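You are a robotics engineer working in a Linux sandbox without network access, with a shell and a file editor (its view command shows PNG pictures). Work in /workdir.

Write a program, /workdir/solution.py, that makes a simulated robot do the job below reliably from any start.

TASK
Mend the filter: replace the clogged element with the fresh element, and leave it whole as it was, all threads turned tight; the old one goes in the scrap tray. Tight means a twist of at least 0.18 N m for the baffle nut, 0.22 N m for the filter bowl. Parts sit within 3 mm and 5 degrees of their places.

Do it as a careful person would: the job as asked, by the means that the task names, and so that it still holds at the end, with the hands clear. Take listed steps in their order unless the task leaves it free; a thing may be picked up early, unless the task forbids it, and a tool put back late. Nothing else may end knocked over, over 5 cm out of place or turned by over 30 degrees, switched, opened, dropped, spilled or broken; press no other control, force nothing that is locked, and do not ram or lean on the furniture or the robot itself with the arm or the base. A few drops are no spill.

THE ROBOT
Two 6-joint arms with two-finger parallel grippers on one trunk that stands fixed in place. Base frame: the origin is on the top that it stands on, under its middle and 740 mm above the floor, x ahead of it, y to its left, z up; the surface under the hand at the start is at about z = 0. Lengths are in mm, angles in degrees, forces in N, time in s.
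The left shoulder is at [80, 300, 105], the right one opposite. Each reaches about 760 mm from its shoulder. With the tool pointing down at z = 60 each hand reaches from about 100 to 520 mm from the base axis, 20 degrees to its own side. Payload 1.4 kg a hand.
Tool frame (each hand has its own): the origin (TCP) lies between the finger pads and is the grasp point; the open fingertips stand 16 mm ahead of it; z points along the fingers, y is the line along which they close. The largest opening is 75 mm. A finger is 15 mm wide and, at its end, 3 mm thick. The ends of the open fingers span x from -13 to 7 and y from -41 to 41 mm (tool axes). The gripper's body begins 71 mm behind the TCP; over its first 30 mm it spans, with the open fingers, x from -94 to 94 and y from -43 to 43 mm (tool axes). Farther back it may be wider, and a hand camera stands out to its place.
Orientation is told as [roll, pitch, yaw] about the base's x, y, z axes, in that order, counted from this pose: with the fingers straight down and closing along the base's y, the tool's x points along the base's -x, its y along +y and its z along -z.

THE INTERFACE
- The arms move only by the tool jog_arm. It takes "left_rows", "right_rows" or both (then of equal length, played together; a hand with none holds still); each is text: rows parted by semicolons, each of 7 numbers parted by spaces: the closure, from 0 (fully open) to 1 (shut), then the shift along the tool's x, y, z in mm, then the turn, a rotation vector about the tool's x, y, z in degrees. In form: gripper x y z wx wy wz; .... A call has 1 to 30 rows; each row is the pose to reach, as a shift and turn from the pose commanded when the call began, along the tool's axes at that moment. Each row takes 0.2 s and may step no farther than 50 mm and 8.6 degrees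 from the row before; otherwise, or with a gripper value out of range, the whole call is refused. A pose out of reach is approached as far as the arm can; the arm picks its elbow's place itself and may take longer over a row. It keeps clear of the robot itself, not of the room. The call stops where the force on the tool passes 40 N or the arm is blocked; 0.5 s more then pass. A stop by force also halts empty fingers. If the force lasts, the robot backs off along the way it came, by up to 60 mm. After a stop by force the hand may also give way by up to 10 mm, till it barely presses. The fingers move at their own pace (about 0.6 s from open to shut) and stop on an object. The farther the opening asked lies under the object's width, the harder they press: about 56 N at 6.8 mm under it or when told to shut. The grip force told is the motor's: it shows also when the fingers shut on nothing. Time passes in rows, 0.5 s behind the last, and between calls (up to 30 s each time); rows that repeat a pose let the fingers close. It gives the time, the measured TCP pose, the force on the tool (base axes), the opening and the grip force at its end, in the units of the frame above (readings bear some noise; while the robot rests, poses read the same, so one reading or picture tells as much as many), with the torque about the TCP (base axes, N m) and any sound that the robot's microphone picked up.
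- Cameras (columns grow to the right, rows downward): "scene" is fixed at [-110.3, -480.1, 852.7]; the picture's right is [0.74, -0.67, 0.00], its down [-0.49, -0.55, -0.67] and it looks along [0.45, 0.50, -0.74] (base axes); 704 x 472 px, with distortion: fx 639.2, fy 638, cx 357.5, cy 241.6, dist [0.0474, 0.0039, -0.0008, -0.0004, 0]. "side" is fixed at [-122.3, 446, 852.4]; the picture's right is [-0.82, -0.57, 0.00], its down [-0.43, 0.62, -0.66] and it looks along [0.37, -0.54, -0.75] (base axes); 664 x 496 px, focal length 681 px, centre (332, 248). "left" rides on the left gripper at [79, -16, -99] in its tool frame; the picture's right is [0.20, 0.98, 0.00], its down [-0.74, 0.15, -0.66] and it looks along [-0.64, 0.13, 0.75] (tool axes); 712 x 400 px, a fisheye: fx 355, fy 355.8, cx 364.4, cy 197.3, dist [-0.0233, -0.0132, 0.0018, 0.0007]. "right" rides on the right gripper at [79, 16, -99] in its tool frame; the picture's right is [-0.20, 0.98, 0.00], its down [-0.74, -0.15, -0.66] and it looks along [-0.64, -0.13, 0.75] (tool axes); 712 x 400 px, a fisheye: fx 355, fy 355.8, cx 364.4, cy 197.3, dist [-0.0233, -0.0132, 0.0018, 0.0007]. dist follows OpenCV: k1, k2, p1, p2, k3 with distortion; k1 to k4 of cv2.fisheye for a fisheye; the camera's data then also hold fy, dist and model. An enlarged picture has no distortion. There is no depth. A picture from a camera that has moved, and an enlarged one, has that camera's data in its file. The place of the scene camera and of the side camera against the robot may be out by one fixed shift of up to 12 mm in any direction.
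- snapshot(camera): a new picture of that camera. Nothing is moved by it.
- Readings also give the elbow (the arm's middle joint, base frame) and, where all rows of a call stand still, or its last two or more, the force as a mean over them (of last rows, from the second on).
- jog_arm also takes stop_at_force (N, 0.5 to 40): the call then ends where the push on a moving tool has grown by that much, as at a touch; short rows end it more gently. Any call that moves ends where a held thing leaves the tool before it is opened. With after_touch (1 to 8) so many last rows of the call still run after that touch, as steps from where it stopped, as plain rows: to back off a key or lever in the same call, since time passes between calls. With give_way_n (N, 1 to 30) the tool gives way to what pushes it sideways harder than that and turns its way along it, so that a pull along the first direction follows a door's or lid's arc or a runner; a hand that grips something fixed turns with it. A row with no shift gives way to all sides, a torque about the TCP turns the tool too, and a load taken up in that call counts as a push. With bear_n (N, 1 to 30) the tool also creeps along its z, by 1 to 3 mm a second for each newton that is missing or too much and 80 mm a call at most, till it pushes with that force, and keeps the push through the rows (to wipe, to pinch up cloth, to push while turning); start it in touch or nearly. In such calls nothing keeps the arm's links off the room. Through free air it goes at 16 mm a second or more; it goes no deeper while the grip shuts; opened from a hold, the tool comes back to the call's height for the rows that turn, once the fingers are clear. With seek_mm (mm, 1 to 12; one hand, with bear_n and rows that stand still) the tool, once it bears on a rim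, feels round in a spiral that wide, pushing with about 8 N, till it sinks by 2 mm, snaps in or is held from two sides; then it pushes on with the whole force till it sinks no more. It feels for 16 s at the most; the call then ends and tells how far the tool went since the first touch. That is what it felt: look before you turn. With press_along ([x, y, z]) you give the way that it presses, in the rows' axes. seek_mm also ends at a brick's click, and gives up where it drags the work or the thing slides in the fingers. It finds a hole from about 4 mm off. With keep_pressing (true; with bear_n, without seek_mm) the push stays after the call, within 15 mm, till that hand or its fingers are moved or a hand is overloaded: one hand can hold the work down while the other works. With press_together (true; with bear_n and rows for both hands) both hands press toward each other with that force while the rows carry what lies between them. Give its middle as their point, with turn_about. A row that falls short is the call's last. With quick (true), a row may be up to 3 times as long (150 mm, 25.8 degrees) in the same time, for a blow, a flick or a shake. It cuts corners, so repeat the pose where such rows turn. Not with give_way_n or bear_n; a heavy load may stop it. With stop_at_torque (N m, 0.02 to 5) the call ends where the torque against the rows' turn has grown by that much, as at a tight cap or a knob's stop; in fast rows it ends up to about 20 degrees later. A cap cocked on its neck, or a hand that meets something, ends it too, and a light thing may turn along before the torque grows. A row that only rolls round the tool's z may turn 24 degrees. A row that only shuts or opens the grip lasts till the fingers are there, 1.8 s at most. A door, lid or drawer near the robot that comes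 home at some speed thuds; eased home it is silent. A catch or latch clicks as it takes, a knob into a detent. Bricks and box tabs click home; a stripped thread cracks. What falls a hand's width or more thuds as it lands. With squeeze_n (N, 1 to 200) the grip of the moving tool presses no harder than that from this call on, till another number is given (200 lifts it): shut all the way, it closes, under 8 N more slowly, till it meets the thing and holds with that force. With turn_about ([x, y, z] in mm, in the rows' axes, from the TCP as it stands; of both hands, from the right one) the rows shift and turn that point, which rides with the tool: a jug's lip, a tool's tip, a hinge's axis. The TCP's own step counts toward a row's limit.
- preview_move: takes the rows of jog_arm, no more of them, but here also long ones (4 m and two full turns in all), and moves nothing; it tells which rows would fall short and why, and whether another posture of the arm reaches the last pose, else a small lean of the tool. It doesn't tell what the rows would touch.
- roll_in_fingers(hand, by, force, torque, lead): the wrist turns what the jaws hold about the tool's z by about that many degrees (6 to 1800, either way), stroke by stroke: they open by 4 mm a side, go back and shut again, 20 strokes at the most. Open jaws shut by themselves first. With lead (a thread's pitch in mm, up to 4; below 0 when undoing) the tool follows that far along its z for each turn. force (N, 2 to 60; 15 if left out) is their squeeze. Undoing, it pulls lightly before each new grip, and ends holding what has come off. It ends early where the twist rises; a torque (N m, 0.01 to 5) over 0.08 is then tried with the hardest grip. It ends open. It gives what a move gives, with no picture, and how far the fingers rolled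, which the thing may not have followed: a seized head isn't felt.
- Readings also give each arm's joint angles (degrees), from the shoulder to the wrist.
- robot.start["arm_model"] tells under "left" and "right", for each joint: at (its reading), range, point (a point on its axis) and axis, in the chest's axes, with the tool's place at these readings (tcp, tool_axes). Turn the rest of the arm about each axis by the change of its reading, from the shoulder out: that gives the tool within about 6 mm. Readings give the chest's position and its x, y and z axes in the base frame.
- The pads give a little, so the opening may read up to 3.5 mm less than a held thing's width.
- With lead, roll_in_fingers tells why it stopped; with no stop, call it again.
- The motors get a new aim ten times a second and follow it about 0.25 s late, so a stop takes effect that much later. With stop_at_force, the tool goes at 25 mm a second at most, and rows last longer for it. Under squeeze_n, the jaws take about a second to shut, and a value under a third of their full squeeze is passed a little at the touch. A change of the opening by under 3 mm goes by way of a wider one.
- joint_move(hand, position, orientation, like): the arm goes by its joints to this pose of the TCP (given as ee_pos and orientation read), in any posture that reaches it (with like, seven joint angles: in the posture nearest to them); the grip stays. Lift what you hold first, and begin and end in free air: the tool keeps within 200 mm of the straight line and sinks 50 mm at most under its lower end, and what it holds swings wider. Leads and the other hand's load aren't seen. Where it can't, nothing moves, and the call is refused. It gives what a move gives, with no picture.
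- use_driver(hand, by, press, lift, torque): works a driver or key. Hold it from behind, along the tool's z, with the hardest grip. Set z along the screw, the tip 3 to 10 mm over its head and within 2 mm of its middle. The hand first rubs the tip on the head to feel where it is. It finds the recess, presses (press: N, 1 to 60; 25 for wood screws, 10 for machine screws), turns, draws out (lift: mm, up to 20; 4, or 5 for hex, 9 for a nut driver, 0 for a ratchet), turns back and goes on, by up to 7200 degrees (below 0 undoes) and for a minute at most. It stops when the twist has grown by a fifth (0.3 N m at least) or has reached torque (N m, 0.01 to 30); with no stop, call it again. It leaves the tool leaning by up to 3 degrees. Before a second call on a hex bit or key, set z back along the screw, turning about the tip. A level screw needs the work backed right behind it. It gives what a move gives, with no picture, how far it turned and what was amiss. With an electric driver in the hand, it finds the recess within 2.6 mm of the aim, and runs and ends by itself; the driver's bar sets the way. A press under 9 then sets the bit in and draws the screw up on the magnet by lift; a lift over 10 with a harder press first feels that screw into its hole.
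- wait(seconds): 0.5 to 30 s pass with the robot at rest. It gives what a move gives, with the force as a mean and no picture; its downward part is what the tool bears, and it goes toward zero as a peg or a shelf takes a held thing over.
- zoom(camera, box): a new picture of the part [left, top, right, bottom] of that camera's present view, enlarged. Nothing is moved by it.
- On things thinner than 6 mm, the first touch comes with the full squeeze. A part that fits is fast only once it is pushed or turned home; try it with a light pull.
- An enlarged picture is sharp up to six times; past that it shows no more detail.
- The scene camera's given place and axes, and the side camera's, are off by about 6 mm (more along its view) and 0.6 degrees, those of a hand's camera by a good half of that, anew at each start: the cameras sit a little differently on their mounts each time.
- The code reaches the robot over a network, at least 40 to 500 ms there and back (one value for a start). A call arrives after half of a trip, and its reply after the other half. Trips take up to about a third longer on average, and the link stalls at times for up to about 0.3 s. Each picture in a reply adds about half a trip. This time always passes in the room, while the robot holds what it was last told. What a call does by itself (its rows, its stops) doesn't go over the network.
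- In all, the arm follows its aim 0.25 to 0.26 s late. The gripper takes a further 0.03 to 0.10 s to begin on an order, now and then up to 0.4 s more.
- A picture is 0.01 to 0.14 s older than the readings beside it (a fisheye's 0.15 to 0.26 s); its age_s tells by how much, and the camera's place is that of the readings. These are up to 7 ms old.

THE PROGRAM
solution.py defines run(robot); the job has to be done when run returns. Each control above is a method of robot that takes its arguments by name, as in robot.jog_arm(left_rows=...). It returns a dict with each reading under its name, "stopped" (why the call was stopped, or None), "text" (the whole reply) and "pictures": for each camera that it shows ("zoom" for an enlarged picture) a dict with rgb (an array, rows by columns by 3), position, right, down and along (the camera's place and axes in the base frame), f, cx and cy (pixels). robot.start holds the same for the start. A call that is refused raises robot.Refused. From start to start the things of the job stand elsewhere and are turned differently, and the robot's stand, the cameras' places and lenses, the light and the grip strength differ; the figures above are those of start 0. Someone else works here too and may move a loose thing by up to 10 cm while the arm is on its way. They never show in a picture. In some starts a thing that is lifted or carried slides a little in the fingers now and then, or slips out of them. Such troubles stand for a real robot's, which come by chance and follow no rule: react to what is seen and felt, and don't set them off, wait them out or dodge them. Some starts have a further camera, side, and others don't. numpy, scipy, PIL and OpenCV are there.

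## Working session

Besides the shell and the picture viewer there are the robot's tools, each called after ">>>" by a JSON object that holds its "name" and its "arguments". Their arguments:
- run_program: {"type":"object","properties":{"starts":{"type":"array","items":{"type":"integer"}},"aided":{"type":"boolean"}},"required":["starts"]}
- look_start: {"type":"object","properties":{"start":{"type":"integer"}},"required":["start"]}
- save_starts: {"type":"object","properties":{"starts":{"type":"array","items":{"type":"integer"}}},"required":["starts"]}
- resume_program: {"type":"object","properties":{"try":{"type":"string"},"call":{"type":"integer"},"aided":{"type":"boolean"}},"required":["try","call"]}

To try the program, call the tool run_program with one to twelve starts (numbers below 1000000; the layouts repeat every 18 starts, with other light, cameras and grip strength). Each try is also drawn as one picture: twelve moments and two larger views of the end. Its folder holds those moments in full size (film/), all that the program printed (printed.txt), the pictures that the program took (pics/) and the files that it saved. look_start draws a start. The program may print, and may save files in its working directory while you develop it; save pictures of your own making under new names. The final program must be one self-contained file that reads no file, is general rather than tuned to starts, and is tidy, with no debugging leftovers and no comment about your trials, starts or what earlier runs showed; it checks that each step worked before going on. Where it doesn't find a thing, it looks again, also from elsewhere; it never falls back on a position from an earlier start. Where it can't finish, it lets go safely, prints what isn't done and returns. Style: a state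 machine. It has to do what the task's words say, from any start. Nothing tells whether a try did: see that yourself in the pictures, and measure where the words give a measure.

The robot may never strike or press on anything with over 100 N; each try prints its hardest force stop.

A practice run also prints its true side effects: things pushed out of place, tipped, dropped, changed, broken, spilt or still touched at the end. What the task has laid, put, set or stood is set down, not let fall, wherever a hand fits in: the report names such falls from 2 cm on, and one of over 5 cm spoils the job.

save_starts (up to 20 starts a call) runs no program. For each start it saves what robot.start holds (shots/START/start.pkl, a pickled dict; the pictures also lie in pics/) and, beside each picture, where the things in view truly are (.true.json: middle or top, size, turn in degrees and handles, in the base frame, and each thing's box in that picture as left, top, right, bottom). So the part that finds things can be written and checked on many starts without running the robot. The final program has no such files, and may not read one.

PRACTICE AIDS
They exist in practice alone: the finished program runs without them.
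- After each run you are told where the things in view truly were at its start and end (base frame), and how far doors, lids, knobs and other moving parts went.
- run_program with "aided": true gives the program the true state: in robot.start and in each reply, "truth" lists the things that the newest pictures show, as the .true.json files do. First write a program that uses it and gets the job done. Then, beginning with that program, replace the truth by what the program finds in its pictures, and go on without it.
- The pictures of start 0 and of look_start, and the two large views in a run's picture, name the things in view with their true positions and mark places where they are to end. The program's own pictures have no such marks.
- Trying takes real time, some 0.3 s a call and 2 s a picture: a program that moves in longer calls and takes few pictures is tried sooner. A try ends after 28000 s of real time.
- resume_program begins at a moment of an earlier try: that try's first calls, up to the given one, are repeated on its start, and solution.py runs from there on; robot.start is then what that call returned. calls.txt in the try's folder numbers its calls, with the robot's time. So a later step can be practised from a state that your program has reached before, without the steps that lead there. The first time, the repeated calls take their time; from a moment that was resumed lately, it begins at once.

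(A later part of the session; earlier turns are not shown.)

```bash
cd /workdir/dev; cat src/05_scene.py
```

```text
# ---------------------------------------------------------------- the scene

LINK_RADIUS = 50.0
FAIR_FIT = 0.45
GOOD_FIT = 0.55
SURE_FIT = 0.7
CLEAR_FIT = 0.82
ROOMY = 14.0
TILTS = (-35, -25, -15, 0, 7, 14, 21, 28, 35, 42)
DETOURS = sorted((rise + abs(aside) / 2, rise, aside) for rise, aside in grid((0, 15, 35, 60, 90), span(120, 60)))

# A way for a hand to have a part: the part's pose, and the tool's pose in the part's frame.
Stance = namedtuple("Stance", "merit hand frame hold")


def excess_tilt(hold):
    """By how much the fingers would lean farther than they can, if the part that they hold were upright."""
    return tilt_of(hold) - np.clip(tilt_of(hold), TILTS[0], TILTS[-1])


def ranked(stances):
    return sorted(stances, key=lambda stance: -stance.merit)


def link_points(joints, tools):
    """Points along the upper arm, and from the elbow by the wrist's outlying motor to the gripper's body."""
    body, wrist = np.moveaxis(apply(tools, [[-44, 0, -125], [-44, 0, -180]]), -2, 0)
    motor = wrist + 45 * unit((wrist - joints[..., 0, :]) * [1, 1, 0])
    upper = np.linspace(joints[..., 1, :], joints[..., 2, :], 12, axis=-2)
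    lower = np.concatenate([np.linspace(joints[..., 2, :], joints[..., 3, :], 7, axis=-2),
                            np.linspace(joints[..., 4, :], body, 3, axis=-2), motor[..., None, :]], -2)
    return upper, lower


def least_gap(a, b):
    return np.linalg.norm(a[..., :, None, :] - b[..., None, :, :], axis=-1).min((-1, -2))


class Scene:
    """What is known of the things on the table; finds them in views and finds ways between them."""

    def __init__(self, hands):
        self.hands = hands
        self.filter, self.tray = make_filter(), make_tray()
        self.bowl, self.nut = make_bowl(), make_nut()
        self.clogged = make_element("clogged element", "brown", DARK, mounted=True)
        self.fresh = make_element("fresh element", "white", WHITE, mounted=False)
        self.leaflet = Thing("leaflet", [board_distance], leaflet_edges)
        self.ruled_out = defaultdict(list)  # places where a close look did not show a thing
        self.parts = [self.bowl, self.nut, self.clogged, self.fresh]
        self.things = [self.filter, self.tray, self.leaflet, *self.parts,
                       Thing("mast", [cylinder(48, 0, 90), cylinder(28, 0, 800)], frame=pose())]
        self.things += [Thing("shoulder", [cylinder(45, 0, 140), block(38, 102, 0, 6)], frame=pose(hand.chain.base))
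                        for hand in hands]

    def distance(self, points, without=()):
        return np.minimum.reduce([thing.distance(points) for thing in self.things
                                  if thing.frame is not None and thing not in without])

    def assembly(self):
        return [self.filter] + [part for part in self.parts if part.mounted]

    def on_axis(self, height):
        return self.filter.frame[:3, 3] + height * Z

    def tray_floor(self):
        return self.tray.frame[:3, 3] * [1, 1, 0] + 4 * Z

    def holder(self, part):
        return next((hand for hand in self.hands if hand.load is part), None)

    def in_tray(self, part):
        if part.mounted or self.holder(part) or self.tray.frame is None:
            return False
        return (np.abs(local(self.tray.frame, part.middle)) < [42, 57, 32]).all()

    def loose_parts(self):
        """The parts that are known to rest on the table."""
        return [part for part in self.parts if part.frame is not None and not part.mounted
                and not self.holder(part) and not self.in_tray(part)]

    def mount(self, part):
        part.mounted, part.frame = True, upright(self.on_axis(part.level))

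    # ------------------------------------------------------------ seeing

    def cover(self, points, thing):
        """The signed distance of points from all that is known and could hide a thing."""
        fingers = [hand.finger_distance(points) for hand in self.hands]
        return np.minimum.reduce([self.distance(points, [thing]), *fingers])

    def edges_seen(self, view, thing, edges=None):
        """Gives, for a pose of the thing, its edges that nothing known hides in the view."""
        def edges_at(frame):
            def solid(points):
                if thing is self.bowl:  # it is transparent
                    return self.cover(points, thing)
                return np.minimum(self.cover(points, thing), thing.own_distance(local(frame, points)))
            own = (edges or thing.edges)(local(frame, view.eye))
            return unhidden(moved_edges(frame, own), view.eye, solid)
        return edges_at

    def match(self, view, thing, frames, reach, edges=None, on_table=True):
        """Fit a thing that has about one of some poses, give or take a reach across the view."""
        edges_at, step = self.edges_seen(view, thing, edges), max(reach / 9, 1.5)
        sight = unit(view.eye - frames[0][:3, 3])
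        aside = unit(np.cross(Z, sight))
        ahead = np.cross(aside, Z) / max(sight[2], 0.4) if on_table else np.cross(aside, sight)
        shifts = pose(grid(span(reach, step), span(reach, step)) @ [aside, ahead])
        starts = []
        for frame in frames:
            seen = edges_at(frame)
            if len(seen) >= 15:
                scores = contrasts(view, seen, shifts, step) * np.sqrt(len(seen))
                starts.append((scores.max(), shifts[scores.argmax()] @ frame))
        best = None
        for _, start in sorted(starts, key=lambda scored: -scored[0])[:3]:
            fit_from = partial(fit_edges, view, edges_at, start, spread_of(8, 8, 5, 2, 2, 8), start[:3, 3])
            fits = [fit_from()]
            if 0.25 < fits[0].quality < CLEAR_FIT:  # it may have stuck at a wrong distance
                nearer = np.r_[view.eye - fits[0].frame[:3, 3], 0, 0, 0]
                fits += [fit_from(fits[0].change + share * nearer) for share in (0.025, -0.025, 0.05, -0.05)]
            best = max([best, *fits], key=lambda fit: fit.count if fit else -1)
            if best.quality > CLEAR_FIT:
                break
        return best if best and best.quality > GOOD_FIT and best.count >= 25 else None

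    def patches(self, view, thing):
        """Places on the table where a view shows a patch like the thing's that nothing known accounts for."""
        spots = view.blobs(*thing.blob)
        spots = spots[(self.distance(spots + 15 * Z, [thing]) > 5) & (self.leaflet.distance(spots + 15 * Z) > 18)]
        marks = spots + thing.blob.height * Z
        rays = marks[:, None] + (view.eye - marks)[:, None] * np.linspace(0, 1, 120)[:, None]
        spots = spots[self.cover(rays, thing).min(1) > (0 if thing in self.parts else -25)]
        return [spot for spot in spots if all(np.linalg.norm(spot - other) > 30 for other in self.ruled_out[thing])]

    def identify(self, view, thing, spots, edges=None):
        """The pose of a thing whose patch lies over one of some spots, and the quality of that fit."""
        best, found = 0.0, (None, 0.0)
        for rest in thing.rests:
            frames = thing.resting(rest, rest.level * Z, rest.yaws)
            marks = apply(frames, [thing.blob.height * Z])[:, 0]
            for spot in spots:
                ray = spot + thing.blob.height * Z - view.eye
                shifts = view.eye + ray * (marks[:, 2:] - view.eye[2]) / ray[2] - marks
                fit = self.match(view, thing, pose(shifts) @ frames, thing.blob.radius, edges)
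                merit = fit and (fit.quality - 0.08 * bool(rest.slant)) * fit.count ** 0.3
                if fit and merit > best:
                    middle = apply(fit.frame, [thing.height / 2 * Z])[0] * [1, 1, 0] + rest.level * Z
                    if self.distance(middle, [thing]) > rest.level / 3 and self.leaflet.distance(middle) > 22:
                        best, found = merit, (thing.resting(rest, middle, yaw_of(fit.frame)), fit.quality)
            if found[1] > CLEAR_FIT:
                break
        return found

    def spot(self, view, thing, least=SURE_FIT, edges=None):
        """Take a thing's place from a view; tells whether the view shows it."""
        frame, quality = self.identify(view, thing, self.patches(view, thing)[:4], edges)
        if quality > least:
            thing.frame = frame
        return quality > least

    def confirm(self, view, thing):
        """Refine a thing's pose from a close view; tells whether it rests about as it was thought to."""
        fit = self.match(view, thing, [thing.frame], 18)
        if not fit:
            return False
        if fit.quality < CLEAR_FIT and len(thing.rests) > 1:
            frame, quality = self.identify(view, thing, self.patches(view, thing)[:1])
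            if quality > fit.quality + 0.08 and abs(slant(frame) - slant(thing.frame)) > 45:
                return False
        rest = min(thing.rests, key=lambda rest: abs(rest.slant - slant(thing.frame)))
        yaw = yaw_of(fit.frame if len(rest.yaws) > 1 else thing.frame)
        thing.frame = thing.resting(rest, apply(fit.frame, [thing.height / 2 * Z])[0], yaw)
        return True

    def level_on_filter(self, view, part):
        """The height at which a view shows a part's foot on the filter's axis, or None."""
        edges_at = self.edges_seen(view, part)
        fits = [fit_edges(view, edges_at, upright(self.on_axis(part.seat + rise)), spread_of(0.7, 0.7, 3, 1, 1, 0.1),
                          self.on_axis(part.seat), reaches=REACHES[1:]) for rise in (0, 4, 8)]
        fit = max(fits, key=lambda fit: fit.quality)
        return fit.frame[2, 3] if fit.quality > FAIR_FIT and fit.count >= 20 else None

    def correct(self, hand, view, edges=None):
        """Teach a hand its errors from its view of the filter; tells whether the filter was seen."""
        doubt, tcp = np.sqrt(hand.tool_spread().diagonal()), hand.tool[:3, 3]
        reach = 3 * np.hypot(doubt[:2].max(), np.radians(doubt[3:].max()) * np.linalg.norm(tcp - self.on_axis(0)))
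        frames = self.filter.frame @ upright(0 * Z, span(6 if reach > 30 else 0, 6))
        rough = None
        for farther in np.unique(np.clip([reach, 3 * reach], 7, 54)):
            trial = self.match(view, self.filter, frames, farther, edges, on_table=False)
            rough = trial if trial and not (rough and rough.count > trial.count) else rough
            if rough and rough.quality > SURE_FIT:
                break
        if not rough:
            return False
        guess = difference(rough.frame @ np.linalg.inv(self.filter.frame) @ hand.tool, hand.tool)
        for leniency in (0.06, 0.08, 0.14):
            fit = fit_edges(view, self.edges_seen(view, self.filter, edges), self.filter.frame, hand.tool_spread(),
                            tcp, guess, (1.2, 0.8))
            if fit.quality > rough.quality - leniency:
                hand.learn(fit)
                view.frame = hand.tool @ hand.mount
                return True
            hand.spread *= 4  # the picture shows that the hand was too sure of itself
        hand.spread /= 64
        return False

    def gauge(self, hand):
        """See how far a hand's load has slid in the fingers; tells whether it was seen."""
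        part, axes = hand.load, hand.tool[:3, :3]
        view = hand.zoom(apply(raised(part.frame, np.array([5, -20])), 1.2 * part.skin()).reshape(-1, 3))
        edges_at = self.edges_seen(view, part)
        slides = pose(grid(span(6, 1), [0], np.arange(-4, 32.0)) @ axes.T)
        start = slides[contrasts(view, edges_at(part.frame), slides, 1.0).argmax()] @ part.frame
        both = np.kron(np.eye(2), axes)
        fit = fit_edges(view, edges_at, start, both @ spread_of(1.5, 0.7, 2, 1, 1, 0.1) @ both.T,
                        apply(hand.tool, [PAD * Z])[0], reaches=REACHES[1:])
        if fit.quality > GOOD_FIT:
            hand.take(part, fit.frame)
        return fit.quality > GOOD_FIT

    def find_leaflet(self, views, about, reach, step):
        """Lay the board's outline over all views at once, allowing each camera a little error."""
        axes = span(reach, step), span(1.4 * reach, 1.2 * step), span(reach / 7, step / 2.4)
        trials = grid(*axes)
        frames = about @ upright(trials * [1, 1, 0], trials[:, 2])
        total = 0
        for view in views:
            scores = contrasts(view, moved_edges(about, leaflet_edges()), frames @ np.linalg.inv(about), 0.8 * step)
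            scores = scores.reshape([len(axis) for axis in axes])
            total = total + scores + maximum_filter(scores, 3)
        self.leaflet.frame = frames[total.argmax()]

    # ------------------------------------------------------------ keeping clear

    def clearance(self, hand, tools, opening, without=(), working=False):
        """For each tool pose, the least gap between the arm with its load and anything else.

        Where the hand is to work, joints that are near their ends count like a narrow gap.
        """
        joints, slack = hand.joints_at(tools)
        upper, lower = link_points(joints, tools)
        points = apply(tools, hand_points(opening, hand.mount))
        without = [*without, hand.load]
        gaps = [self.distance(points, without).min(1), points[..., 2].min(1) + 12,
                self.distance(lower, without).min(1) - LINK_RADIUS, least_gap(points[:, -18:], upper) - 34]
        if hand.load:
            gaps.append(self.distance(apply(tools @ np.linalg.inv(hand.hold), hand.load.skin()), without).min(1) + 6)
        for other in self.hands:
            if other is not hand:
                links = np.concatenate([*link_points(other.joints_at(other.rest[None])[0][0], other.rest),
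                                        apply(other.rest, [[0, 0, -30], [-50, 0, -70], [60, 0, -95]])])
                gaps += [least_gap(points[:, ::3], links) - LINK_RADIUS, least_gap(lower, links) - 2 * LINK_RADIUS]
        return np.minimum.reduce(gaps + [6 + 2.5 * slack if working else np.where(slack > -1.5, np.inf, -100)])

    def stances(self, hand, part, hold, foot):
        """The ways in which a hand can stand a part on a spot or take it from there, the roomiest first."""
        on_filter = np.linalg.norm((foot - self.on_axis(0))[:2]) < 15 and foot[2] > 30
        if on_filter and part.thread:
            low, high, gap = self.stroke(hand, part, hold)
            merit = min((high - low) / 10 - 2, gap) - max(abs(tilt_of(hold)) - 14, 0)
            return [Stance(merit, hand, upright(foot, low if part.mounted else high), hold)] if merit > 0 else []
        frames = upright(foot, hand.azimuth(foot) + span(90, 10))
        merits = self.room(hand, part, frames @ hold, part.clear - part.seat if on_filter else 45,
                           self.assembly() if on_filter else [])
        return ranked(Stance(merit, hand, frame, hold) for merit, frame in zip(merits, frames) if merit > 0)

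    def fallen_stances(self, hand, part):
        """The ways in which a hand can grip a fallen part across; the farther it can then right it, the better."""
        stances = []
        for frame in part.alike_frames():
            waist, lie = apply(frame, [part.waist[0] * Z])[0], yaw_of(frame)
            yaws = [lie, lie + 180] if slant(frame) < 150 else hand.azimuth(waist) + span(90, 30)
            tools = np.array([tool_pose(waist, yaw, tilt) @ pose(-PAD * Z) for yaw, tilt in product(yaws, TILTS)])
            holds, merits = np.linalg.inv(frame) @ tools, self.room(hand, part, tools, 45)
            stances += [Stance(min(merit, ROOMY) - 0.3 * abs(excess_tilt(hold)), hand, frame, hold)
                        for hold, merit in zip(holds, merits) if merit > 0]
        return stances

    def room(self, hand, part, tools, rise, without=()):
        """The merits of tool poses at which a hand is to work on a part and from which it is to rise."""
        both = np.concatenate([tools, raised(tools, rise)])
        gaps = self.clearance(hand, both, part.opening, [part, *without], working=True).reshape(2, -1).min(0)
        aside = np.abs(wrapped(yaw_of(tools) - hand.azimuth(tools[:, :3, 3])))
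        return np.minimum(gaps, 12 + 0.2 * np.minimum(gaps - 12, 40)) - 0.03 * aside

    def stroke(self, hand, part, hold):
        """The yaws between which a hand can turn a part on the filter and lift it off, and the least gap."""
        yaws = hand.azimuth(self.on_axis(0)) + span(88, 8)
        heights = np.array([part.seat, part.seat + part.thread.length + 4, part.clear])
        tools = upright(self.on_axis(heights[:, None, None]), yaws) @ hold
        gaps = self.clearance(hand, tools.reshape(-1, 4, 4), part.opening, self.assembly(), working=True).reshape(3, -1)
        options = [(yaws[first], yaws[last], min(gaps[:2, first:last + 1].min(), gaps[2, last] + 6))
                   for first, last in combinations(range(len(yaws)), 2) if last - first > 4]
        return max(options, key=lambda o: (o[1] - o[0]) / 10 + 1.5 * min(o[2], 10) + 10 * min(o[2], 0))

    def route(self, hand, goal, wanted, then):
        """Tool poses that lead up, across and down to a goal, no higher or wider than need be, or None.

        The robot must also be able to go on from the goal through some further poses.
        """
        start = hand.tool
        way = (goal - start)[:3, 3] * [1, 1, 0]
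        opening = hand.opening if hand.load else FULL_OPENING * (1 - hand.closure)
        best_cost, best = np.inf, None
        for detour, rise, aside in DETOURS:
            if detour >= best_cost:
                break
            level = max(start[2, 3], goal[2, 3]) + rise
            ends = [raised(end, level - end[2, 3]) for end in (start, goal)]
            across = hand.between(*ends, 5.0)
            middle = pose(aside * np.cross(Z, unit(way))) @ across[(len(across) - 1) // 2]
            corners = [start, *map(hand.at_ease, (ends[0], middle, ends[1])), goal]
            tools = np.concatenate([hand.between(a, b, 18.0) for a, b in zip(corners, corners[1:])
                                    if np.abs(difference(a, b)).max() > 0.5] + [goal[None]])
            gaps = self.clearance(hand, tools, opening)
            allowed = min(3.0, gaps[0] - 2, gaps[-1] - 2)
            cost = detour + 0.5 * (np.maximum(wanted - gaps, 0) ** 2).sum()
            if gaps.min() >= max(allowed, -30) and cost < best_cost:
                trial = np.array([*tools[::len(tools) // (29 - len(then)) + 1], goal, *then])
                failing = len(trial) - hand.passes(trial)
                if not failing:
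                    best_cost, best = cost, tools
                elif failing <= len(then):
                    break
        return best

    def parking(self, hand, hold):
        """Ways for a hand to set its load down on bare table, near the filter and far from the other parts."""
        part = hand.load
        spots = grid(np.arange(100, 420, 15.0), span(360, 15), [0])
        reach = np.linalg.norm(spots - hand.chain.base, axis=1)
        low = self.distance(spots + 3 * Z, [part])
        room = self.distance(spots + 30 * Z, [part, self.leaflet])
        merits = (np.minimum(low, 70) + np.minimum(room, 115) - 0.25 * np.linalg.norm(spots - self.on_axis(0), axis=1)
                  - 0.5 * np.maximum(np.abs(reach - 260) - 50, 0))
        for other in self.loose_parts():
            apart = 120 + max(part.height, other.height)
            merits -= 0.5 * np.maximum(apart - np.linalg.norm(spots - other.middle, axis=1), 0)
        best = [index for index in np.argsort(-merits) if low[index] > part.radius + 20][:90:5]
        return ranked(stance._replace(merit=min(stance.merit, ROOMY) + 0.1 * merits[index]) for index in best
                      for stance in self.stances(hand, part, hold, spots[index])[:3])
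```

```bash
cd /workdir/dev; cat src/02_vision.py src/03_things.py
```

```text
# ---------------------------------------------------------------- pictures

DARK, BRIGHT, PALE, WHITE, BLUE, BRASS, GOLD, RED, EITHER = range(9)
TABLE_COLOUR = np.array([180.0, 160.0, 126.0])
REACHES = (4.0, 2.5, 1.6, 1.0, 0.8)  # how far from where it is expected an edge is sought, round by round
AREA_STEP = 3.0
WORK_AREA = np.stack(np.meshgrid(np.arange(-20, 560, AREA_STEP), span(480, AREA_STEP), 0.0), -1)[:, :, 0]

Fit = namedtuple("Fit", "frame change spread quality count")


def ramp(values, none, full):
    return np.clip((values - none) / (full - none), 0, 1)


def camera_frame(picture):
    axes = np.array([picture["right"], picture["down"], picture["along"]], float).T
    return pose(picture["position"], Rotation.from_matrix(axes).as_matrix())


class View:
    """A picture with the place and lens of its camera, split into one layer for each kind of surface."""

    def __init__(self, picture, frame, gain=None):
        self.frame = frame
        self.size = np.array(picture["rgb"].shape[1::-1])
        self.focal = np.array([picture["f"], picture.get("fy", picture["f"])], float)
        self.centre = np.array([picture["cx"], picture["cy"]], float)
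        self.fisheye = picture.get("model") == "fisheye"
        self.distortion = np.array(picture.get("dist", np.zeros(5)), float)
        self.gain = self.white_balance(picture["rgb"]) if gain is None else gain
        rgb = cv2.GaussianBlur((picture["rgb"] * self.gain).astype(np.float32), (0, 0), 0.8)
        red, green, blue = rgb.transpose(2, 0, 1)
        level = rgb.mean(2)
        light = np.sqrt(level / 255)
        warmth, redness = (red - blue) / (level + 25), (red - green) / (level + 25)
        self.stains = {"white": ramp(warmth, 0.28, 0.15) * ramp(light, 0.45, 0.55),
                       "black": ramp(light, 0.6, 0.48),
                       "brown": ramp(light, 0.68, 0.56) * ramp(warmth, 0.15, 0.3) * ramp(redness, 0.65, 0.5),
                       "blue": ramp(warmth, -0.1, -0.3),
                       "red": ramp(redness, 0.35, 0.55)}
        self.layers = np.stack([-light, np.sqrt(blue / 255), -np.clip(warmth, 0.05, 0.4),
                                0.3 * ramp(warmth, 0.35, 0.05) * ramp(light, 0.3, 0.65),
                                0.6 * np.clip(-warmth, -0.2, 0.55), np.clip(red - blue, 10, 60) / 150,
                                0.5 * np.clip(warmth, 0.33, 0.75), 0.4 * np.clip(redness, 0.25, 0.9), light])

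    @property
    def eye(self):
        return self.frame[:3, 3]

    def white_balance(self, rgb):
        """The gains that give the table, the commonest surface in front of the robot, its usual colour."""
        pixels = grid(*(range(0, size, 4) for size in self.size)).astype(int)
        places = self.on_level(pixels, 0)
        pixels = pixels[self.shows(pixels) & (np.abs(places - 230 * X) < [160, 420, np.inf]).all(1)]
        colours = cv2.blur(rgb, (5, 5))[pixels[:, 1], pixels[:, 0]].astype(float)
        colours = colours[(colours.min(1) > 35) & (colours.max(1) < 250)]
        if len(colours) < 100:
            return np.ones(3)
        tints = np.log(colours[:, [0, 2]] / colours[:, [1]])
        centre = np.median(tints[np.argsort(tints @ [-1, 1])[:len(tints) * 2 // 3]], 0)
        for _ in range(3):
            weights = np.exp(-0.5 * ((tints - centre) ** 2).sum(1) / 0.05 ** 2) + 1e-12
            centre = weights @ tints / weights.sum()
        return TABLE_COLOUR / (weights @ colours / weights.sum())

    def project(self, points):
        rays, k = local(self.frame, points), self.distortion
        if self.fisheye:
            off_axis = np.maximum(np.hypot(rays[..., 0], rays[..., 1]), 1e-9)
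            angle = np.arctan2(off_axis, rays[..., 2])
            bent = np.where(angle < 1.3, angle * np.polyval([*k[::-1], 1], angle ** 2), angle)
            flat = rays[..., :2] * (bent / off_axis)[..., None]
        else:
            flat = rays[..., :2] / np.maximum(rays[..., 2:], 1e-3)
            squared = np.minimum((flat ** 2).sum(-1, keepdims=True), 1.0)
            flat = flat * (1 + squared * (k[0] + squared * k[1]))
        return flat * self.focal + self.centre

    def on_level(self, pixels, height):
        """Where the rays through pixels meet a level plane."""
        lens = np.array([[self.focal[0], 0, self.centre[0]], [0, self.focal[1], self.centre[1]], [0, 0, 1]])
        undistort = cv2.fisheye.undistortPoints if self.fisheye else cv2.undistortPoints
        flat = undistort(np.asarray(pixels, float).reshape(-1, 1, 2), lens, self.distortion)[:, 0]
        rays = np.c_[flat, np.ones(len(flat))] @ self.frame[:3, :3].T
        return self.eye + rays * (height - self.eye[2]) / np.minimum(rays[:, 2:], -1e-3)

    def shows(self, pixels):
        inside = ((pixels > 3) & (pixels < self.size - 4)).all(-1)
        return inside & (np.linalg.norm(pixels - self.centre, axis=-1) < 335) if self.fisheye else inside

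    def pixels_per_mm(self, point):
        return self.focal[0] / np.linalg.norm(point - self.eye)

    def blobs(self, colour, height, radius):
        """Places on the table over which a patch of a colour and size seems to lie, the clearest first."""
        spots = WORK_AREA + height * Z
        pixels = self.project(spots).astype(np.float32)
        plan = cv2.remap(self.stains[colour], pixels, None, cv2.INTER_LINEAR) * self.shows(pixels)
        blur = 0.7 * radius / AREA_STEP
        clearness = cv2.GaussianBlur(plan, (0, 0), blur) - cv2.GaussianBlur(plan, (0, 0), 2 * blur)
        peaks = (clearness == maximum_filter(clearness, int(2 * blur) + 1)) & (clearness > 0.08)
        return WORK_AREA[peaks][np.argsort(-clearness[peaks])]


# An edge sample is a row of ten numbers: its point, its direction, the way out of the surface
# that it bounds, and the layer in which that surface is brighter than what lies outside it.
# In the layer EITHER, either side may be the brighter one.

def edge_samples(points, along, outward, layer):
    shape = np.shape(points)
    return np.c_[points, np.broadcast_to(along, shape), np.broadcast_to(outward, shape), np.full(shape[0], layer)]


def line(start, end, outward, layer, step=3.0):
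    start, end = np.array(start, float), np.array(end, float)
    count = max(2, int(np.linalg.norm(end - start) / step))
    points = start + np.outer(np.arange(count) + 0.5, end - start) / count
    return edge_samples(points, unit(end - start), outward, layer)


def circle(radius, height, layer, facing=0.0):
    count = max(12, int(2.5 * radius))
    outward = heading(np.arange(count) * 360 / count)
    return edge_samples(radius * outward + height * Z, np.cross(Z, outward), outward + facing * Z, layer)


def flanks(radius, low, high, layer, eye):
    """The two straight sides of a cylinder as seen from a point."""
    aside = np.degrees(np.arccos(min(radius / max(np.hypot(*eye[:2]), 1e-6), 1)))
    return np.concatenate([line(radius * out + low * Z, radius * out + high * Z, out, layer, 2.5)
                           for out in heading(bearing(eye) + np.array([aside, -aside]))])


def end_rim(radius, height, facing, layer, eye):
    """The half of a cylinder's end that belongs to its outline as seen from a point."""
    rim = circle(radius, height, layer, facing)
    near = ((eye - rim[:, :3])[:, :2] * rim[:, :2]).sum(1) > 0
    return rim[near != ((eye[2] - height) * facing > 0)]


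def moved_edges(frame, edges):
    axes = frame[:3, :3].T
    return np.c_[apply(frame, edges[:, :3]), edges[:, 3:6] @ axes, edges[:, 6:9] @ axes, edges[:, 9]]


def unhidden(edges, eye, distance):
    """The edge samples that no solid, given by its signed distance function, hides from the eye."""
    toward = unit(eye - edges[:, :3])[:, None]
    rays = np.concatenate([edges[:, None, :3] + toward * np.r_[3:40:2.0, 40:160:4.0][:, None],
                           eye - toward * np.arange(50, 130, 4.0)[:, None]], 1)
    ahead = ((rays - edges[:, None, :3]) * toward).sum(-1) > 2
    return edges[((distance(rays) > -0.7) | ~ahead).all(1)]


def edges_in_picture(view, edges, motion=np.eye(4)):
    """The pixels of edge samples, and the outward normals there, after each of some motions."""
    pixels, along, outward = (view.project(apply(motion, edges[:, :3] + 0.2 * way))
                              for way in (0, edges[:, 3:6], edges[:, 6:9]))
    normals = unit(along - pixels)[..., ::-1] * [1, -1]
    return pixels, normals * np.sign((normals * (outward - pixels)).sum(-1, keepdims=True))


def contrasts(view, edges, motions, step):
    """The mean contrast that edge samples meet after each of some motions, which lie a step apart."""
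    blur = max(1.0, 0.6 * step * view.pixels_per_mm(edges[:, :3].mean(0)))
    used, layer = np.unique(edges[:, 9].astype(int), return_inverse=True)
    layers = np.stack([cv2.GaussianBlur(view.layers[i], (0, 0), blur) for i in used])
    pixels, normals = edges_in_picture(view, edges, motions)
    sides = [np.clip(np.rint(pixels + way * 1.3 * blur * normals), 0, view.size - 1).astype(int) for way in (-1, 1)]
    inner, outer = (layers[layer, side[..., 1], side[..., 0]] for side in sides)
    drop = np.where(edges[:, 9] == EITHER, np.abs(inner - outer) - 0.02, inner - outer)
    return (np.clip(drop, -0.1, 0.1) * view.shows(pixels)).mean(1)


def nearest_steps(view, layer, pixels, normals, reach):
    """How far along each normal the picture steps down, and by how much."""
    offsets = np.arange(-np.ceil(reach) - 1.5, np.ceil(reach) + 1.6, 0.5)
    profile = 0
    for aside in (-1, 0, 1):
        spots = (pixels + aside * normals[:, ::-1] * [-1, 1])[:, None] + normals[:, None] * offsets[:, None]
        where = [np.broadcast_to(layer[:, None], spots.shape[:2]), spots[..., 1], spots[..., 0]]
        profile = profile + map_coordinates(view.layers, where, order=1, mode="nearest") / 3
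    drop, offsets = profile[:, :-4] - profile[:, 4:], offsets[2:-2]
    drop[layer == EITHER] = np.abs(drop[layer == EITHER])
    peak = np.clip((drop * np.exp(-0.5 * (offsets / (1.2 * reach)) ** 2)).argmax(1), 1, len(offsets) - 2)
    before, at, after = (drop[np.arange(len(drop)), peak + i] for i in (-1, 0, 1))
    between = np.clip(0.5 * (before - after) / np.minimum(before - 2 * at + after, -1e-6), -1, 1)
    return offsets[peak] + 0.5 * between, at


def fit_edges(view, edges_at, frame, spread, pivot, guess=np.zeros(6), reaches=REACHES):
    """Displace a thing until its edges lie on those of the picture, sought ever nearer to them.

    edges_at(frame) gives the edges to be seen of the thing in a pose; spread is the covariance
    that its displacement about the pivot is thought to have. The result's quality is the share
    of the edge samples that were met.
    """
    change, belief = np.array(guess, float), np.linalg.inv(spread)
    nudges = np.r_[np.zeros((1, 6)), 0.01 * np.eye(6)]
    for reach_mm in reaches:
        motion = displacement(change, pivot)
        edges = edges_at(motion @ frame)
        edges = edges[view.shows(view.project(edges[:, :3]))]
        if len(edges) < 10:
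            return Fit(frame, change, spread, 0.0, 0)
        scale = view.pixels_per_mm(edges[:, :3].mean(0))
        reach = max(2.0, reach_mm * scale)
        pixels, normals = edges_in_picture(view, edges)
        offsets, strength = nearest_steps(view, edges[:, 9].astype(int), pixels, normals, reach)
        targets = pixels + normals * offsets[:, None]
        points = local(motion, edges[:, :3])
        tolerance, noise = max(0.8, reach / 2.2), np.hypot(1.5, 0.5 * scale)
        for _ in range(4):
            misses = ((view.project(apply(displacement(change + nudges, pivot), points)) - targets) * normals).sum(-1)
            slopes = (misses[1:] - misses[0]).T / 0.01
            weights = np.clip(strength / 0.05, 0, 1) / (1 + (misses[0] / tolerance) ** 2) ** 2 / noise ** 2
            information = slopes.T @ (slopes * weights[:, None]) + belief
            change = change - np.linalg.solve(information, slopes.T @ (weights * misses[0]) + belief @ change)
    met = (np.abs(misses[0]) < max(1.0, 0.55 * scale)) & (strength > 0.02 * min(1.0, 3 / scale))
    return Fit(displacement(change, pivot) @ frame, change, np.linalg.inv(information), met.mean(), int(met.sum()))


def spread_of(*deviations):
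    return np.diag(np.square(deviations))


# ---------------------------------------------------------------- things
# Each thing is described in a frame at the middle of its foot, z up.

Blob = namedtuple("Blob", "colour height radius")
# A way to rest on the table: the slant of the axis, the height of the middle, and the turns that look different.
Rest = namedtuple("Rest", "slant level yaws")


class Thread(namedtuple("Thread", "pitch length torque")):
    @property
    def whole(self):
        """The turn from its first catch to its seat."""
        return 360 * self.length / self.pitch


@dataclass(eq=False)
class Thing:
    """Something on the table: its solids, how it looks, and its pose if that is known."""
    name: str
    solids: list
    edges: object = None     # gives the edge samples that an eye at some point would see
    blob: Blob = None        # the patch of colour by which it is first spotted
    rests: tuple = (Rest(0, 0, np.arange(-90, 90, 6.0)),)
    height: float = 0.0
    frame: np.ndarray = None

    @property
    def middle(self):
        return apply(self.frame, [self.height / 2 * Z])[0]

    def resting(self, rest, middle, yaw):
        """Its pose when it rests in some way with its middle at a point."""
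        return upright(middle, yaw) @ pose(axes=rotation(rest.slant * Y)) @ pose(-self.height / 2 * Z)

    def own_distance(self, points):
        return np.minimum.reduce([solid(points) for solid in self.solids])

    def distance(self, points):
        return self.own_distance(local(self.frame, points))


@dataclass(eq=False)
class Part(Thing):
    """A round part of the filter that the hands take up."""
    radius: float = 0.0
    grip: float = 0.0        # the TCP's height over its foot when it is gripped
    width: float = 0.0       # the opening read when it is gripped
    waist: tuple = ()        # the height and the width at which it is gripped when it has fallen over
    squeeze: float = 0.0
    seat: float = 0.0        # its foot's height when it is home on the filter
    clear: float = 0.0       # its foot's height when it is lifted clear of the filter
    thread: Thread = None
    reversible: bool = False  # its two ends are alike
    mounted: bool = False
    backed_off: float = 0.0  # how far it is turned back from its seat

    @property
    def fallen(self):
        return slant(self.frame) > 45

    @property
    def opening(self):
        return min(self.width + 26, FULL_OPENING)

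    @property
    def lift(self):
        """How far over its grip the open fingers are well clear of it."""
        return max(self.height - self.grip + FINGERTIP + (0 if self.mounted else 10), 45)

    @property
    def level(self):
        """Its foot's height on the filter."""
        if not self.thread:
            return self.seat
        return self.seat + np.clip(self.backed_off / 360 * self.thread.pitch, 0, self.thread.length)

    def hold(self, tilt):
        """The tool's pose in its frame when fingers that lean by tilt grip it."""
        corner_dip = 0.12 * max(abs(tilt) - 14, 0)
        return tool_pose((self.grip - PAD + corner_dip) * Z, 0.0, tilt) @ pose(-PAD * Z)

    def alike_frames(self):
        """The frames that describe its pose equally well."""
        end_for_end = displacement([0, 0, 0, 180, 0, 0], self.height / 2 * Z)
        return [self.frame, self.frame @ end_for_end] if self.reversible else [self.frame]

    def skin(self):
        """Points all over it."""
        rim = self.radius * heading(np.arange(0, 360, 30.0))
        return np.concatenate([rim + level * Z for level in np.linspace(0, self.height, 4)] + [[0 * Z]])


def filter_edges(eye):
    """The base plate, its four bolt heads and the two brass ports."""
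    edges = []
    for out, along, half, length in ((X, Y, 43.0, 67), (-X, Y, 43.0, 67), (Y, X, 68.1, 42), (-Y, X, 68.1, 42)):
        ahead, up = unit(np.array([eye @ out - half, eye[2] - 5]))
        if not 0.03 < ahead < 0.5:  # seen at a grazing angle, the edge melts into its shadow
            middle = out * (half + 1.5 * up) + Z * ((1.5 if ahead > 0.03 else 8.5) - 1.5 * ahead)
            edges.append(line(middle - length * along, middle + length * along, out, DARK, 3.9))
    corners = 5.5 * heading(np.arange(7) * 60.0)
    for bolt in grid([-33, 33], [-58, 58], [14.5]):
        edges += [line(bolt + a, bolt + b, a + b, BRIGHT) for a, b in zip(corners, corners[1:])]
    along_y = pose(28.3 * Z, rotation(-90 * X))
    for low in (-51, 39):
        edges.append(moved_edges(along_y, flanks(5.8, low, low + 12, BRASS, local(along_y, eye))))
    return np.concatenate(edges)


def ring_edges(eye):
    """The blue ring at the foot of the bowl."""
    return np.concatenate([end_rim(28.8, 0.2, -1, BLUE, eye), flanks(29.0, 1, 17, BLUE, eye)])


def whole_filter_edges(eye):
    return np.concatenate([filter_edges(eye), moved_edges(pose(50 * Z), ring_edges(eye))])


def bowl_edges(eye):
    """The ring, which shows all round through the dome, the dome's outline and the brass drain on top."""
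    aside, above = np.hypot(*eye[:2]), eye[2] - 62
    if aside < 0.25 * above:  # from straight above, the dome hides the ring
        return np.concatenate([circle(27.9, 62, PALE), circle(5.2, 85, GOLD)])
    bore = end_rim(24.5, 16.1, -1, BLUE, eye) * [1, 1, 1, 1, 1, 1, -1, -1, -1, 1]
    drain = end_rim(4.5, 85, -1, GOLD, eye)
    dome = flanks(27.8, 30, 62, PALE, eye)
    return np.concatenate([ring_edges(eye), end_rim(28.9, 17.2, 1, BLUE, eye), bore, dome, drain, drain])


def nut_edges(eye):
    outline = np.concatenate([end_rim(17, 0.2, -1, DARK, eye), end_rim(17, 3.5, 1, DARK, eye),
                              flanks(12.3, 5, 16, DARK, eye), end_rim(12.5, 17.2, 1, DARK, eye)])
    # Black does not show against black: keep only what stands against the background.
    behind = outline[:, None, :3] + unit(outline[:, :3] - eye)[:, None] * np.arange(2, 40.0)[:, None]
    body = np.minimum(cylinder(17, 0, 4)(behind), cylinder(12.3, 0, 18)(behind))
    return np.concatenate([outline[(body > -0.5).all(1)], circle(3.2, 17.6 if eye[2] > 9 else 0.2, EITHER)])


def element_edges(eye, layer):
    """The outline of a filter element, and the end that faces the eye with its hole."""
    edges = [flanks(14.7, 3, 37, layer, eye)]
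    for height, facing in ((0.5, -1), (39.5, 1)):
        if (eye[2] - height) * facing > 0.3 * np.hypot(*eye[:2]):
            edges += [circle(14.9, height, EITHER), circle(8.0, height - 0.5 * facing, EITHER)]
        else:
            edges.append(end_rim(15, height, facing, layer, eye))
    return np.concatenate(edges)


def tray_edges(eye):
    edges = []
    for out, along, half, length in ((X, Y, 55, 58), (-X, Y, 55, 58), (Y, X, 70, 43), (-Y, X, 70, 43)):
        middle = out * half + Z * (2 if eye @ out > half else 24)
        edges.append(line(middle - length * along, middle + length * along, out, RED, 5.0))
    return np.concatenate(edges)


BOARD_FOOT, BOARD_TOP = np.array([-96.0, 0, 0]), np.array([48.0, 0, 263])


def board_distance(points):
    """The leaflet's board leans back over its base; the space under it counts as solid."""
    facing = unit(np.cross(BOARD_TOP - BOARD_FOOT, Y))
    return np.maximum((points - BOARD_FOOT) @ facing, block(97, 210, -50, 265)(points))


def leaflet_edges(eye=None):
    """The board's outline: paler than the table and, higher up, brighter than the room."""
    up, middle = BOARD_TOP - BOARD_FOOT, (BOARD_FOOT + BOARD_TOP) / 2
    edges = [line(BOARD_FOOT - 210 * Y, BOARD_FOOT + 210 * Y, -X, PALE, 18),
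             line(BOARD_TOP - 210 * Y, BOARD_TOP + 210 * Y, up, BRIGHT, 25)]
    for side in (-210 * Y, 210 * Y):
        edges += [line(BOARD_FOOT + side, middle + side, side, PALE, 30),
                  line(middle + side, BOARD_TOP + side, side, BRIGHT, 30)]
    edges = np.concatenate(edges)
    edges[:, 6:9] = unit(edges[:, 6:9])
    return edges


def make_filter():
    solids = [block(45, 70, 0, 10), block(36, 30, 0, 24), block(28, 28, 0, 44), block(6, 53, 22, 34),
              block(10, 36, 18, 38), cylinder(29.5, 44, 50), cylinder(24, 50, 60), cylinder(3, 50, 100)]
    return Thing("filter", solids, filter_edges, Blob("blue", 62, 28))


def make_tray():
    solids = [block(55, 70, 0, 4), lambda p: np.maximum(block(55, 70, 0, 25)(p), -block(49, 64, -50, 99)(p))]
    return Thing("scrap tray", solids, tray_edges, Blob("red", 12, 50))


def make_bowl():
    solids = [cylinder(29, 0, 18), cylinder(28, 0, 80), cylinder(6, 0, 97)]
    rests = Rest(0, 48.5, np.zeros(1)), Rest(91, 28.3, np.arange(0, 360, 15.0))
    return Part("filter bowl", solids, bowl_edges, Blob("blue", 12, 28), rests, height=97, radius=29,
                grip=39, width=55, waist=(29, 55), squeeze=30, seat=50, clear=116,
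                thread=Thread(pitch=2.0, length=6.0, torque=0.38), mounted=True)


def make_nut():
    solids = [cylinder(17, 0, 4), cylinder(12.3, 0, 18)]
    rests = Rest(0, 9, np.zeros(1)), Rest(108, 14.5, np.arange(0, 360, 20.0)), Rest(180, 9, np.zeros(1))
    return Part("baffle nut", solids, nut_edges, Blob("black", 8, 16), rests, height=18, radius=17,
                grip=23.5, width=24.4, waist=(2, 33.5), squeeze=25, seat=90, clear=108,
                thread=Thread(pitch=1.0, length=6.0, torque=0.34), mounted=True)


def make_element(name, colour, layer, mounted):
    rests = Rest(0, 20, np.zeros(1)), Rest(90, 15, np.arange(0, 180, 15.0))
    return Part(name, [cylinder(14.6, 0, 40)], lambda eye: element_edges(eye, layer), Blob(colour, 22, 16), rests,
                height=40, radius=15, grip=32, width=29, waist=(22, 29), squeeze=18, seat=50, clear=108,
                reversible=True, mounted=mounted)
```

```bash
cd /workdir/dev; cat src/01_geometry.py; cat t51.py; cat scan.sh; cat trace.py
```

```text
"""Replace the clogged element of an air filter with the fresh one.

Bowl and baffle nut are unscrewed and set aside, the clogged element goes in the scrap tray,
the fresh one onto the stem, and nut and bowl are screwed back on to a measured torque.
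The joint readings are too coarse for this, so each hand learns its own errors from pictures
of the filter. Lengths are in mm, angles in degrees, and poses are 4 x 4 matrices.
"""
import re
from collections import Counter, defaultdict, namedtuple
from dataclasses import dataclass
from enum import Enum
from functools import partial
from itertools import combinations, product

import cv2
import numpy as np
from scipy.ndimage import map_coordinates, maximum_filter
from scipy.spatial.transform import Rotation

X, Y, Z = np.eye(3)
FINGERS_DOWN = np.diag([-1.0, 1.0, -1.0])
FULL_OPENING = 75.0
FINGERTIP = 16.0
PAD = 10.0  # how far ahead of the TCP the pads bear


class Setback(Exception):
    """A step did not work; it may work when tried again."""


class NoWay(Setback):
    """No hand can get to where it is needed."""


class Obstacle(Setback):
    """A hand has met something where nothing was thought to be."""


# ---------------------------------------------------------------- geometry

def unit(v):
    return v / np.maximum(np.linalg.norm(v, axis=-1, keepdims=True), 1e-9)


def heading(degrees):
    """Level unit vectors that point the given ways."""
    a = np.radians(degrees)
    return np.stack([np.cos(a), np.sin(a), np.zeros_like(a)], -1)


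def bearing(v):
    return np.degrees(np.arctan2(v[..., 1], v[..., 0]))


def wrapped(degrees):
    return (degrees + 180) % 360 - 180


def rotation(turn):
    """Rotation matrices from rotation vectors."""
    turn = np.asarray(turn, float)
    return Rotation.from_rotvec(np.radians(turn).reshape(-1, 3)).as_matrix().reshape(turn.shape + (3,))


def turn_of(matrix):
    """Rotation vectors of rotation matrices or poses."""
    turn = Rotation.from_matrix(matrix[..., :3, :3].reshape(-1, 3, 3)).as_rotvec()
    return np.degrees(turn).reshape(matrix.shape[:-2] + (3,))


def pose(position=(0, 0, 0), axes=np.eye(3)):
    position = np.asarray(position, float)
    out = np.zeros(np.broadcast_shapes(position.shape[:-1], axes.shape[:-2]) + (4, 4))
    out[..., :3, :3], out[..., :3, 3], out[..., 3, 3] = axes, position, 1
    return out


def upright(position, yaw=0.0):
    return pose(position, rotation(np.multiply.outer(yaw, Z)))


def tool_pose(position, yaw, tilt=0.0):
    """The tool with its camera looking toward yaw and its fingers leaning that way by tilt."""
    return upright(position, yaw) @ pose(axes=rotation(-tilt * Y) @ FINGERS_DOWN)


def yaw_of(tool):
    return bearing(tool[..., :3, 1]) - 90


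def tilt_of(tool):
    return np.degrees(np.arctan2(tool[:3, 2] @ heading(yaw_of(tool)), -tool[2, 2]))


def raised(frame, height):
    return pose(np.multiply.outer(height, Z)) @ frame


def apply(frame, points):
    """Points given in a frame (or in each of many), told in the frame's parent."""
    return np.asarray(points, float) @ frame[..., :3, :3].swapaxes(-1, -2) + frame[..., None, :3, 3]


def local(frame, points):
    """Points told in a frame's own axes."""
    return (points - frame[:3, 3]) @ frame[:3, :3]


def displacement(change, pivot):
    """The rigid motion that shifts a pivot by change[:3] and turns about it by change[3:]."""
    change = np.asarray(change, float)
    return pose(pivot + change[..., :3], rotation(change[..., 3:])) @ pose(-np.asarray(pivot, float))


def difference(to, start):
    """Shift and turn, in the parent's axes, from one pose to another."""
    return np.concatenate([to[..., :3, 3] - start[..., :3, 3], turn_of(to @ np.linalg.inv(start))], -1)


def slant(frame):
    """The angle between a frame's z axis and the vertical."""
    return np.degrees(np.arccos(np.clip(frame[2, 2], -1, 1)))


def grid(*axes):
    return np.array(list(product(*axes)), float)


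def span(reach, step):
    return np.arange(-round(reach / step), round(reach / step) + 1) * step


def cylinder(radius, low, high):
    """The signed distance function of an upright cylinder."""
    def distance(p):
        return outside(np.hypot(p[..., 0], p[..., 1]) - radius, np.maximum(low - p[..., 2], p[..., 2] - high))
    return distance


def block(half_x, half_y, low, high):
    """The signed distance function of an upright block."""
    def distance(p):
        return outside(outside(np.abs(p[..., 0]) - half_x, np.abs(p[..., 1]) - half_y),
                       np.maximum(low - p[..., 2], p[..., 2] - high))
    return distance


def outside(a, b):
    return np.hypot(np.maximum(a, 0), np.maximum(b, 0)) + np.minimum(np.maximum(a, b), 0)


from rep import *
ims=[];tags=[]
for run,s,n in eval(sys.argv[1]):
    d=load(run,s); x=shot(d,n); S,h,v=scene_at(x); del fits[:]; S.tray.frame[2,3]=0; S.match(v,S.tray,[S.tray.frame],18); f,e=max(fits,key=lambda a:a[0].count)
    ims.append(drawn(x,v,e,480)); tags.append('%d q%.2f z%.0f'%(n,f.quality,f.frame[2,3]))
mont(ims,cols=3,tags=tags)
#!/bin/bash
# scan.sh RUN : anything unusual in the logs of a batch
for f in /workdir/runs/$(printf %03d $1)_start*/log.txt; do s=$(basename $(dirname $f)); grep -E "SETBACK|sound|miss|(look_at|gauge|correct) .*False|look_at.* !| find " $f | sed -E 's/ +/ /g; s/\[ /[/g; s/ [RL]\[.*Mz-?[0-9.]+//' | cut -c1-${2:-130} | head -${3:-6} | sed "s/^/${s#*start}: /"; done


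# ---- development only
import pickle, time, traceback
np.set_printoptions(suppress=True, precision=1, linewidth=220)
def say(*a):
    with open('log.txt','a') as f: print(*a,file=f)
_print=print
class Spy:
    """records pictures and the truth"""
    def __init__(s,robot):
        s.robot=robot; s.start=robot.start; s.Refused=robot.Refused; s.last=robot.start; s.shots=[]; s.n=0; s.truth={}; s.note(robot.start); s.job=None; s.prof={}; s.t0=time.time(); s.stack=[]
    def note(s,r):
        for t in r.get('truth',[]):
            if 'centre' in t: s.truth[t['name']]=t
    def __getattr__(s,name):
        def call(**kw):
            t=time.time(); r=getattr(s.robot,name)(**kw); s.n+=1; s.note(r); k=(name,any(h.load is not None for h in s.job.hands),s.stack[0][:5] if s.stack else ''); s.prof[k]=s.prof.get(k,0)+np.array([1,time.time()-t,r.get('clock',s.last['clock'])-s.last['clock']])
            if 'right_ee_pos' in r: s.last=r
            if name in('snapshot','zoom'):
                p=dict(r['pictures']['zoom' if name=='zoom' else kw['camera']]); p['png']=cv2.imencode('.png',p.pop('rgb'))[1]; J=s.job
                s.shots.append(dict(n=s.n,cam=kw['camera'],pic=p,stack=list(s.stack),truth=dict(s.truth),hands={h.side:dict(tool=h.tool,mount=h.mount,errors=h.errors.copy(),spread=h.spread.copy(),reading=h.reading,opening=h.opening,hold=h.hold,load=h.load and h.load.name) for h in J.hands},frames={t.name:t.frame for t in J.scene.things}))
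            elif name=='preview_move':
                if 'fall short' in r['text']: say('     pv',s.n,r['text'].split('(')[1][:150])
            elif r.get('stopped'): say('     !',s.n,r['stopped'][:110])
            extra=[l for l in r.get('text','').split('\n') if 'sound' in l or 'hear' in l or ('out of reach' in l and name=='jog_arm')]
            if extra: say('     sound',s.n,[l[-110:] for l in extra])
            return r
        return call
    def save(s): pickle.dump(dict(shots=s.shots),open('log.pkl','wb'))
def run(robot):
    spy=Spy(robot); J=spy.job=Job(spy); S=J.scene; t0=time.process_time()
    def rel(name):
        t=spy.truth.get(name); F=spy.F
        return None if t is None or F is None else '%s t%s'%(np.array(t['centre'],float)-F,t.get('tilt'))
    spy.F=np.array([*spy.truth['filter bowl']['centre'][:2],0.]) if 'filter bowl' in spy.truth else None
    def mine(t):
        return None if t.frame is None or S.filter.frame is None else '%s t%.0f'%(apply(t.frame,[getattr(t,'height',0)/2*Z])[0]-S.on_axis(0),slant(t.frame))
    def hs(h):
        p=h.tool[:3,3]-(S.on_axis(0) if S.filter.frame is not None else 0)
        return '%s%s y%.0f l%.0f w%.1f F%s Mz%.2f'%(h.side[0].upper(),p,wrapped(yaw_of(h.tool)),180-slant(h.tool),h.opening,np.array(spy.last[h.side+'_ft_force']).round().astype(int),h.twist)
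    def brief(v):
        if isinstance(v,Thing): return v.name.split()[v.name[:2] in('fi','ba','sc') and ' ' in v.name]
        if isinstance(v,(bool,np.bool_,str)): return str(v)[:30]
        if isinstance(v,(int,float)): return '%.1f'%v
        if isinstance(v,Fit): return 'q%.2f n%d'%(v.quality,v.count)
        return ''
    fits=[]; fe=fit_edges
    def fit(*a,**k):
        f=fe(*a,**k); fits.append(f); return f
    globals()['fit_edges']=fit
    def wrap(o,name):
        f=getattr(o,name)
        def g(*a,**k):
            spy.stack.append(name); h=next((x for x in a if isinstance(x,Hand)),o if isinstance(o,Hand) else None); th=next((x for x in a if isinstance(x,Thing)),h and h.load); before=h and h.tool; hold=h and h.hold; del fits[:]; out='!'
            try:
                out=f(*a,**k); return out
            finally:
                spy.stack.pop(); line=[spy.n,'%.0fs'%spy.last['clock'],name,brief(th),brief(out)]
                if name=='approach' and out!='!': line+=[out.hand.side,'tilt %.0f aside %.0f merit %.0f rank %d'%(tilt_of(out.hold),wrapped(bearing(out.frame[:3,0])-out.hand.azimuth(out.frame[:3,3])),out.merit,[x is out for x in a[0]].index(True))]
                if name=='find_fingers': line+=[h.mount[:3,3]]
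                elif h: line+=[hs(h)]
                if name=='correct': line+=['d',difference(h.tool,before)]
                if name in('gauge','grip') and h.load: line+=['hold',h.hold[:3,3],'%.0f %.0f'%tuple(np.degrees(h.hold[:2,2]))]
                if name in('correct','gauge','look_at','spot') and fits: line+=[brief(fits[-1])]
                if name in('gauge','look_at','spot') and th: line+=['me',mine(th),'true',rel(th.name)]
                if name=='turn' and th: line+=['b%.0f g%.0f'%(th.backed_off,spy.last[h.side+'_gripper_force'])]
                say(*line)
        setattr(o,name,g)
    for n in 'approach look_at find grip lift lower turn comes_up tighten let_go'.split(): wrap(J,n)
    for n in 'correct gauge spot'.split(): wrap(S,n)
    for h in J.hands: wrap(h,'find_fingers')
    mv=J.move
    def move(h,tools,**k):
        try: mv(h,tools,**k)
        finally:
            d=difference(h.tool,tools[-1])
            if np.abs(d[:3]).max()>7 or np.abs(d[3:]).max()>4: say('     miss',spy.n,spy.stack[-1],d,[k for k in spy.last if k[:4] not in('left','righ','ches') and k not in('clock','text','stopped','truth','pictures')])
    J.move=move
    for k,f in list(J.states.items()):
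        def w(k=k,f=f):
            say('==',k.name,spy.n,'cpu %.0f'%(time.process_time()-t0)); spy.stack=[k.name]
            try: return f()
            except (Setback,spy.Refused) as e: say('SETBACK',spy.n,e); raise
        J.states[k]=w
    try: J.run()
    except Exception: say(traceback.format_exc()); _print('CRASH')
    finally: say('END',spy.n,spy.last['clock'],time.ctime(spy.t0),time.ctime()); spy.save()
```

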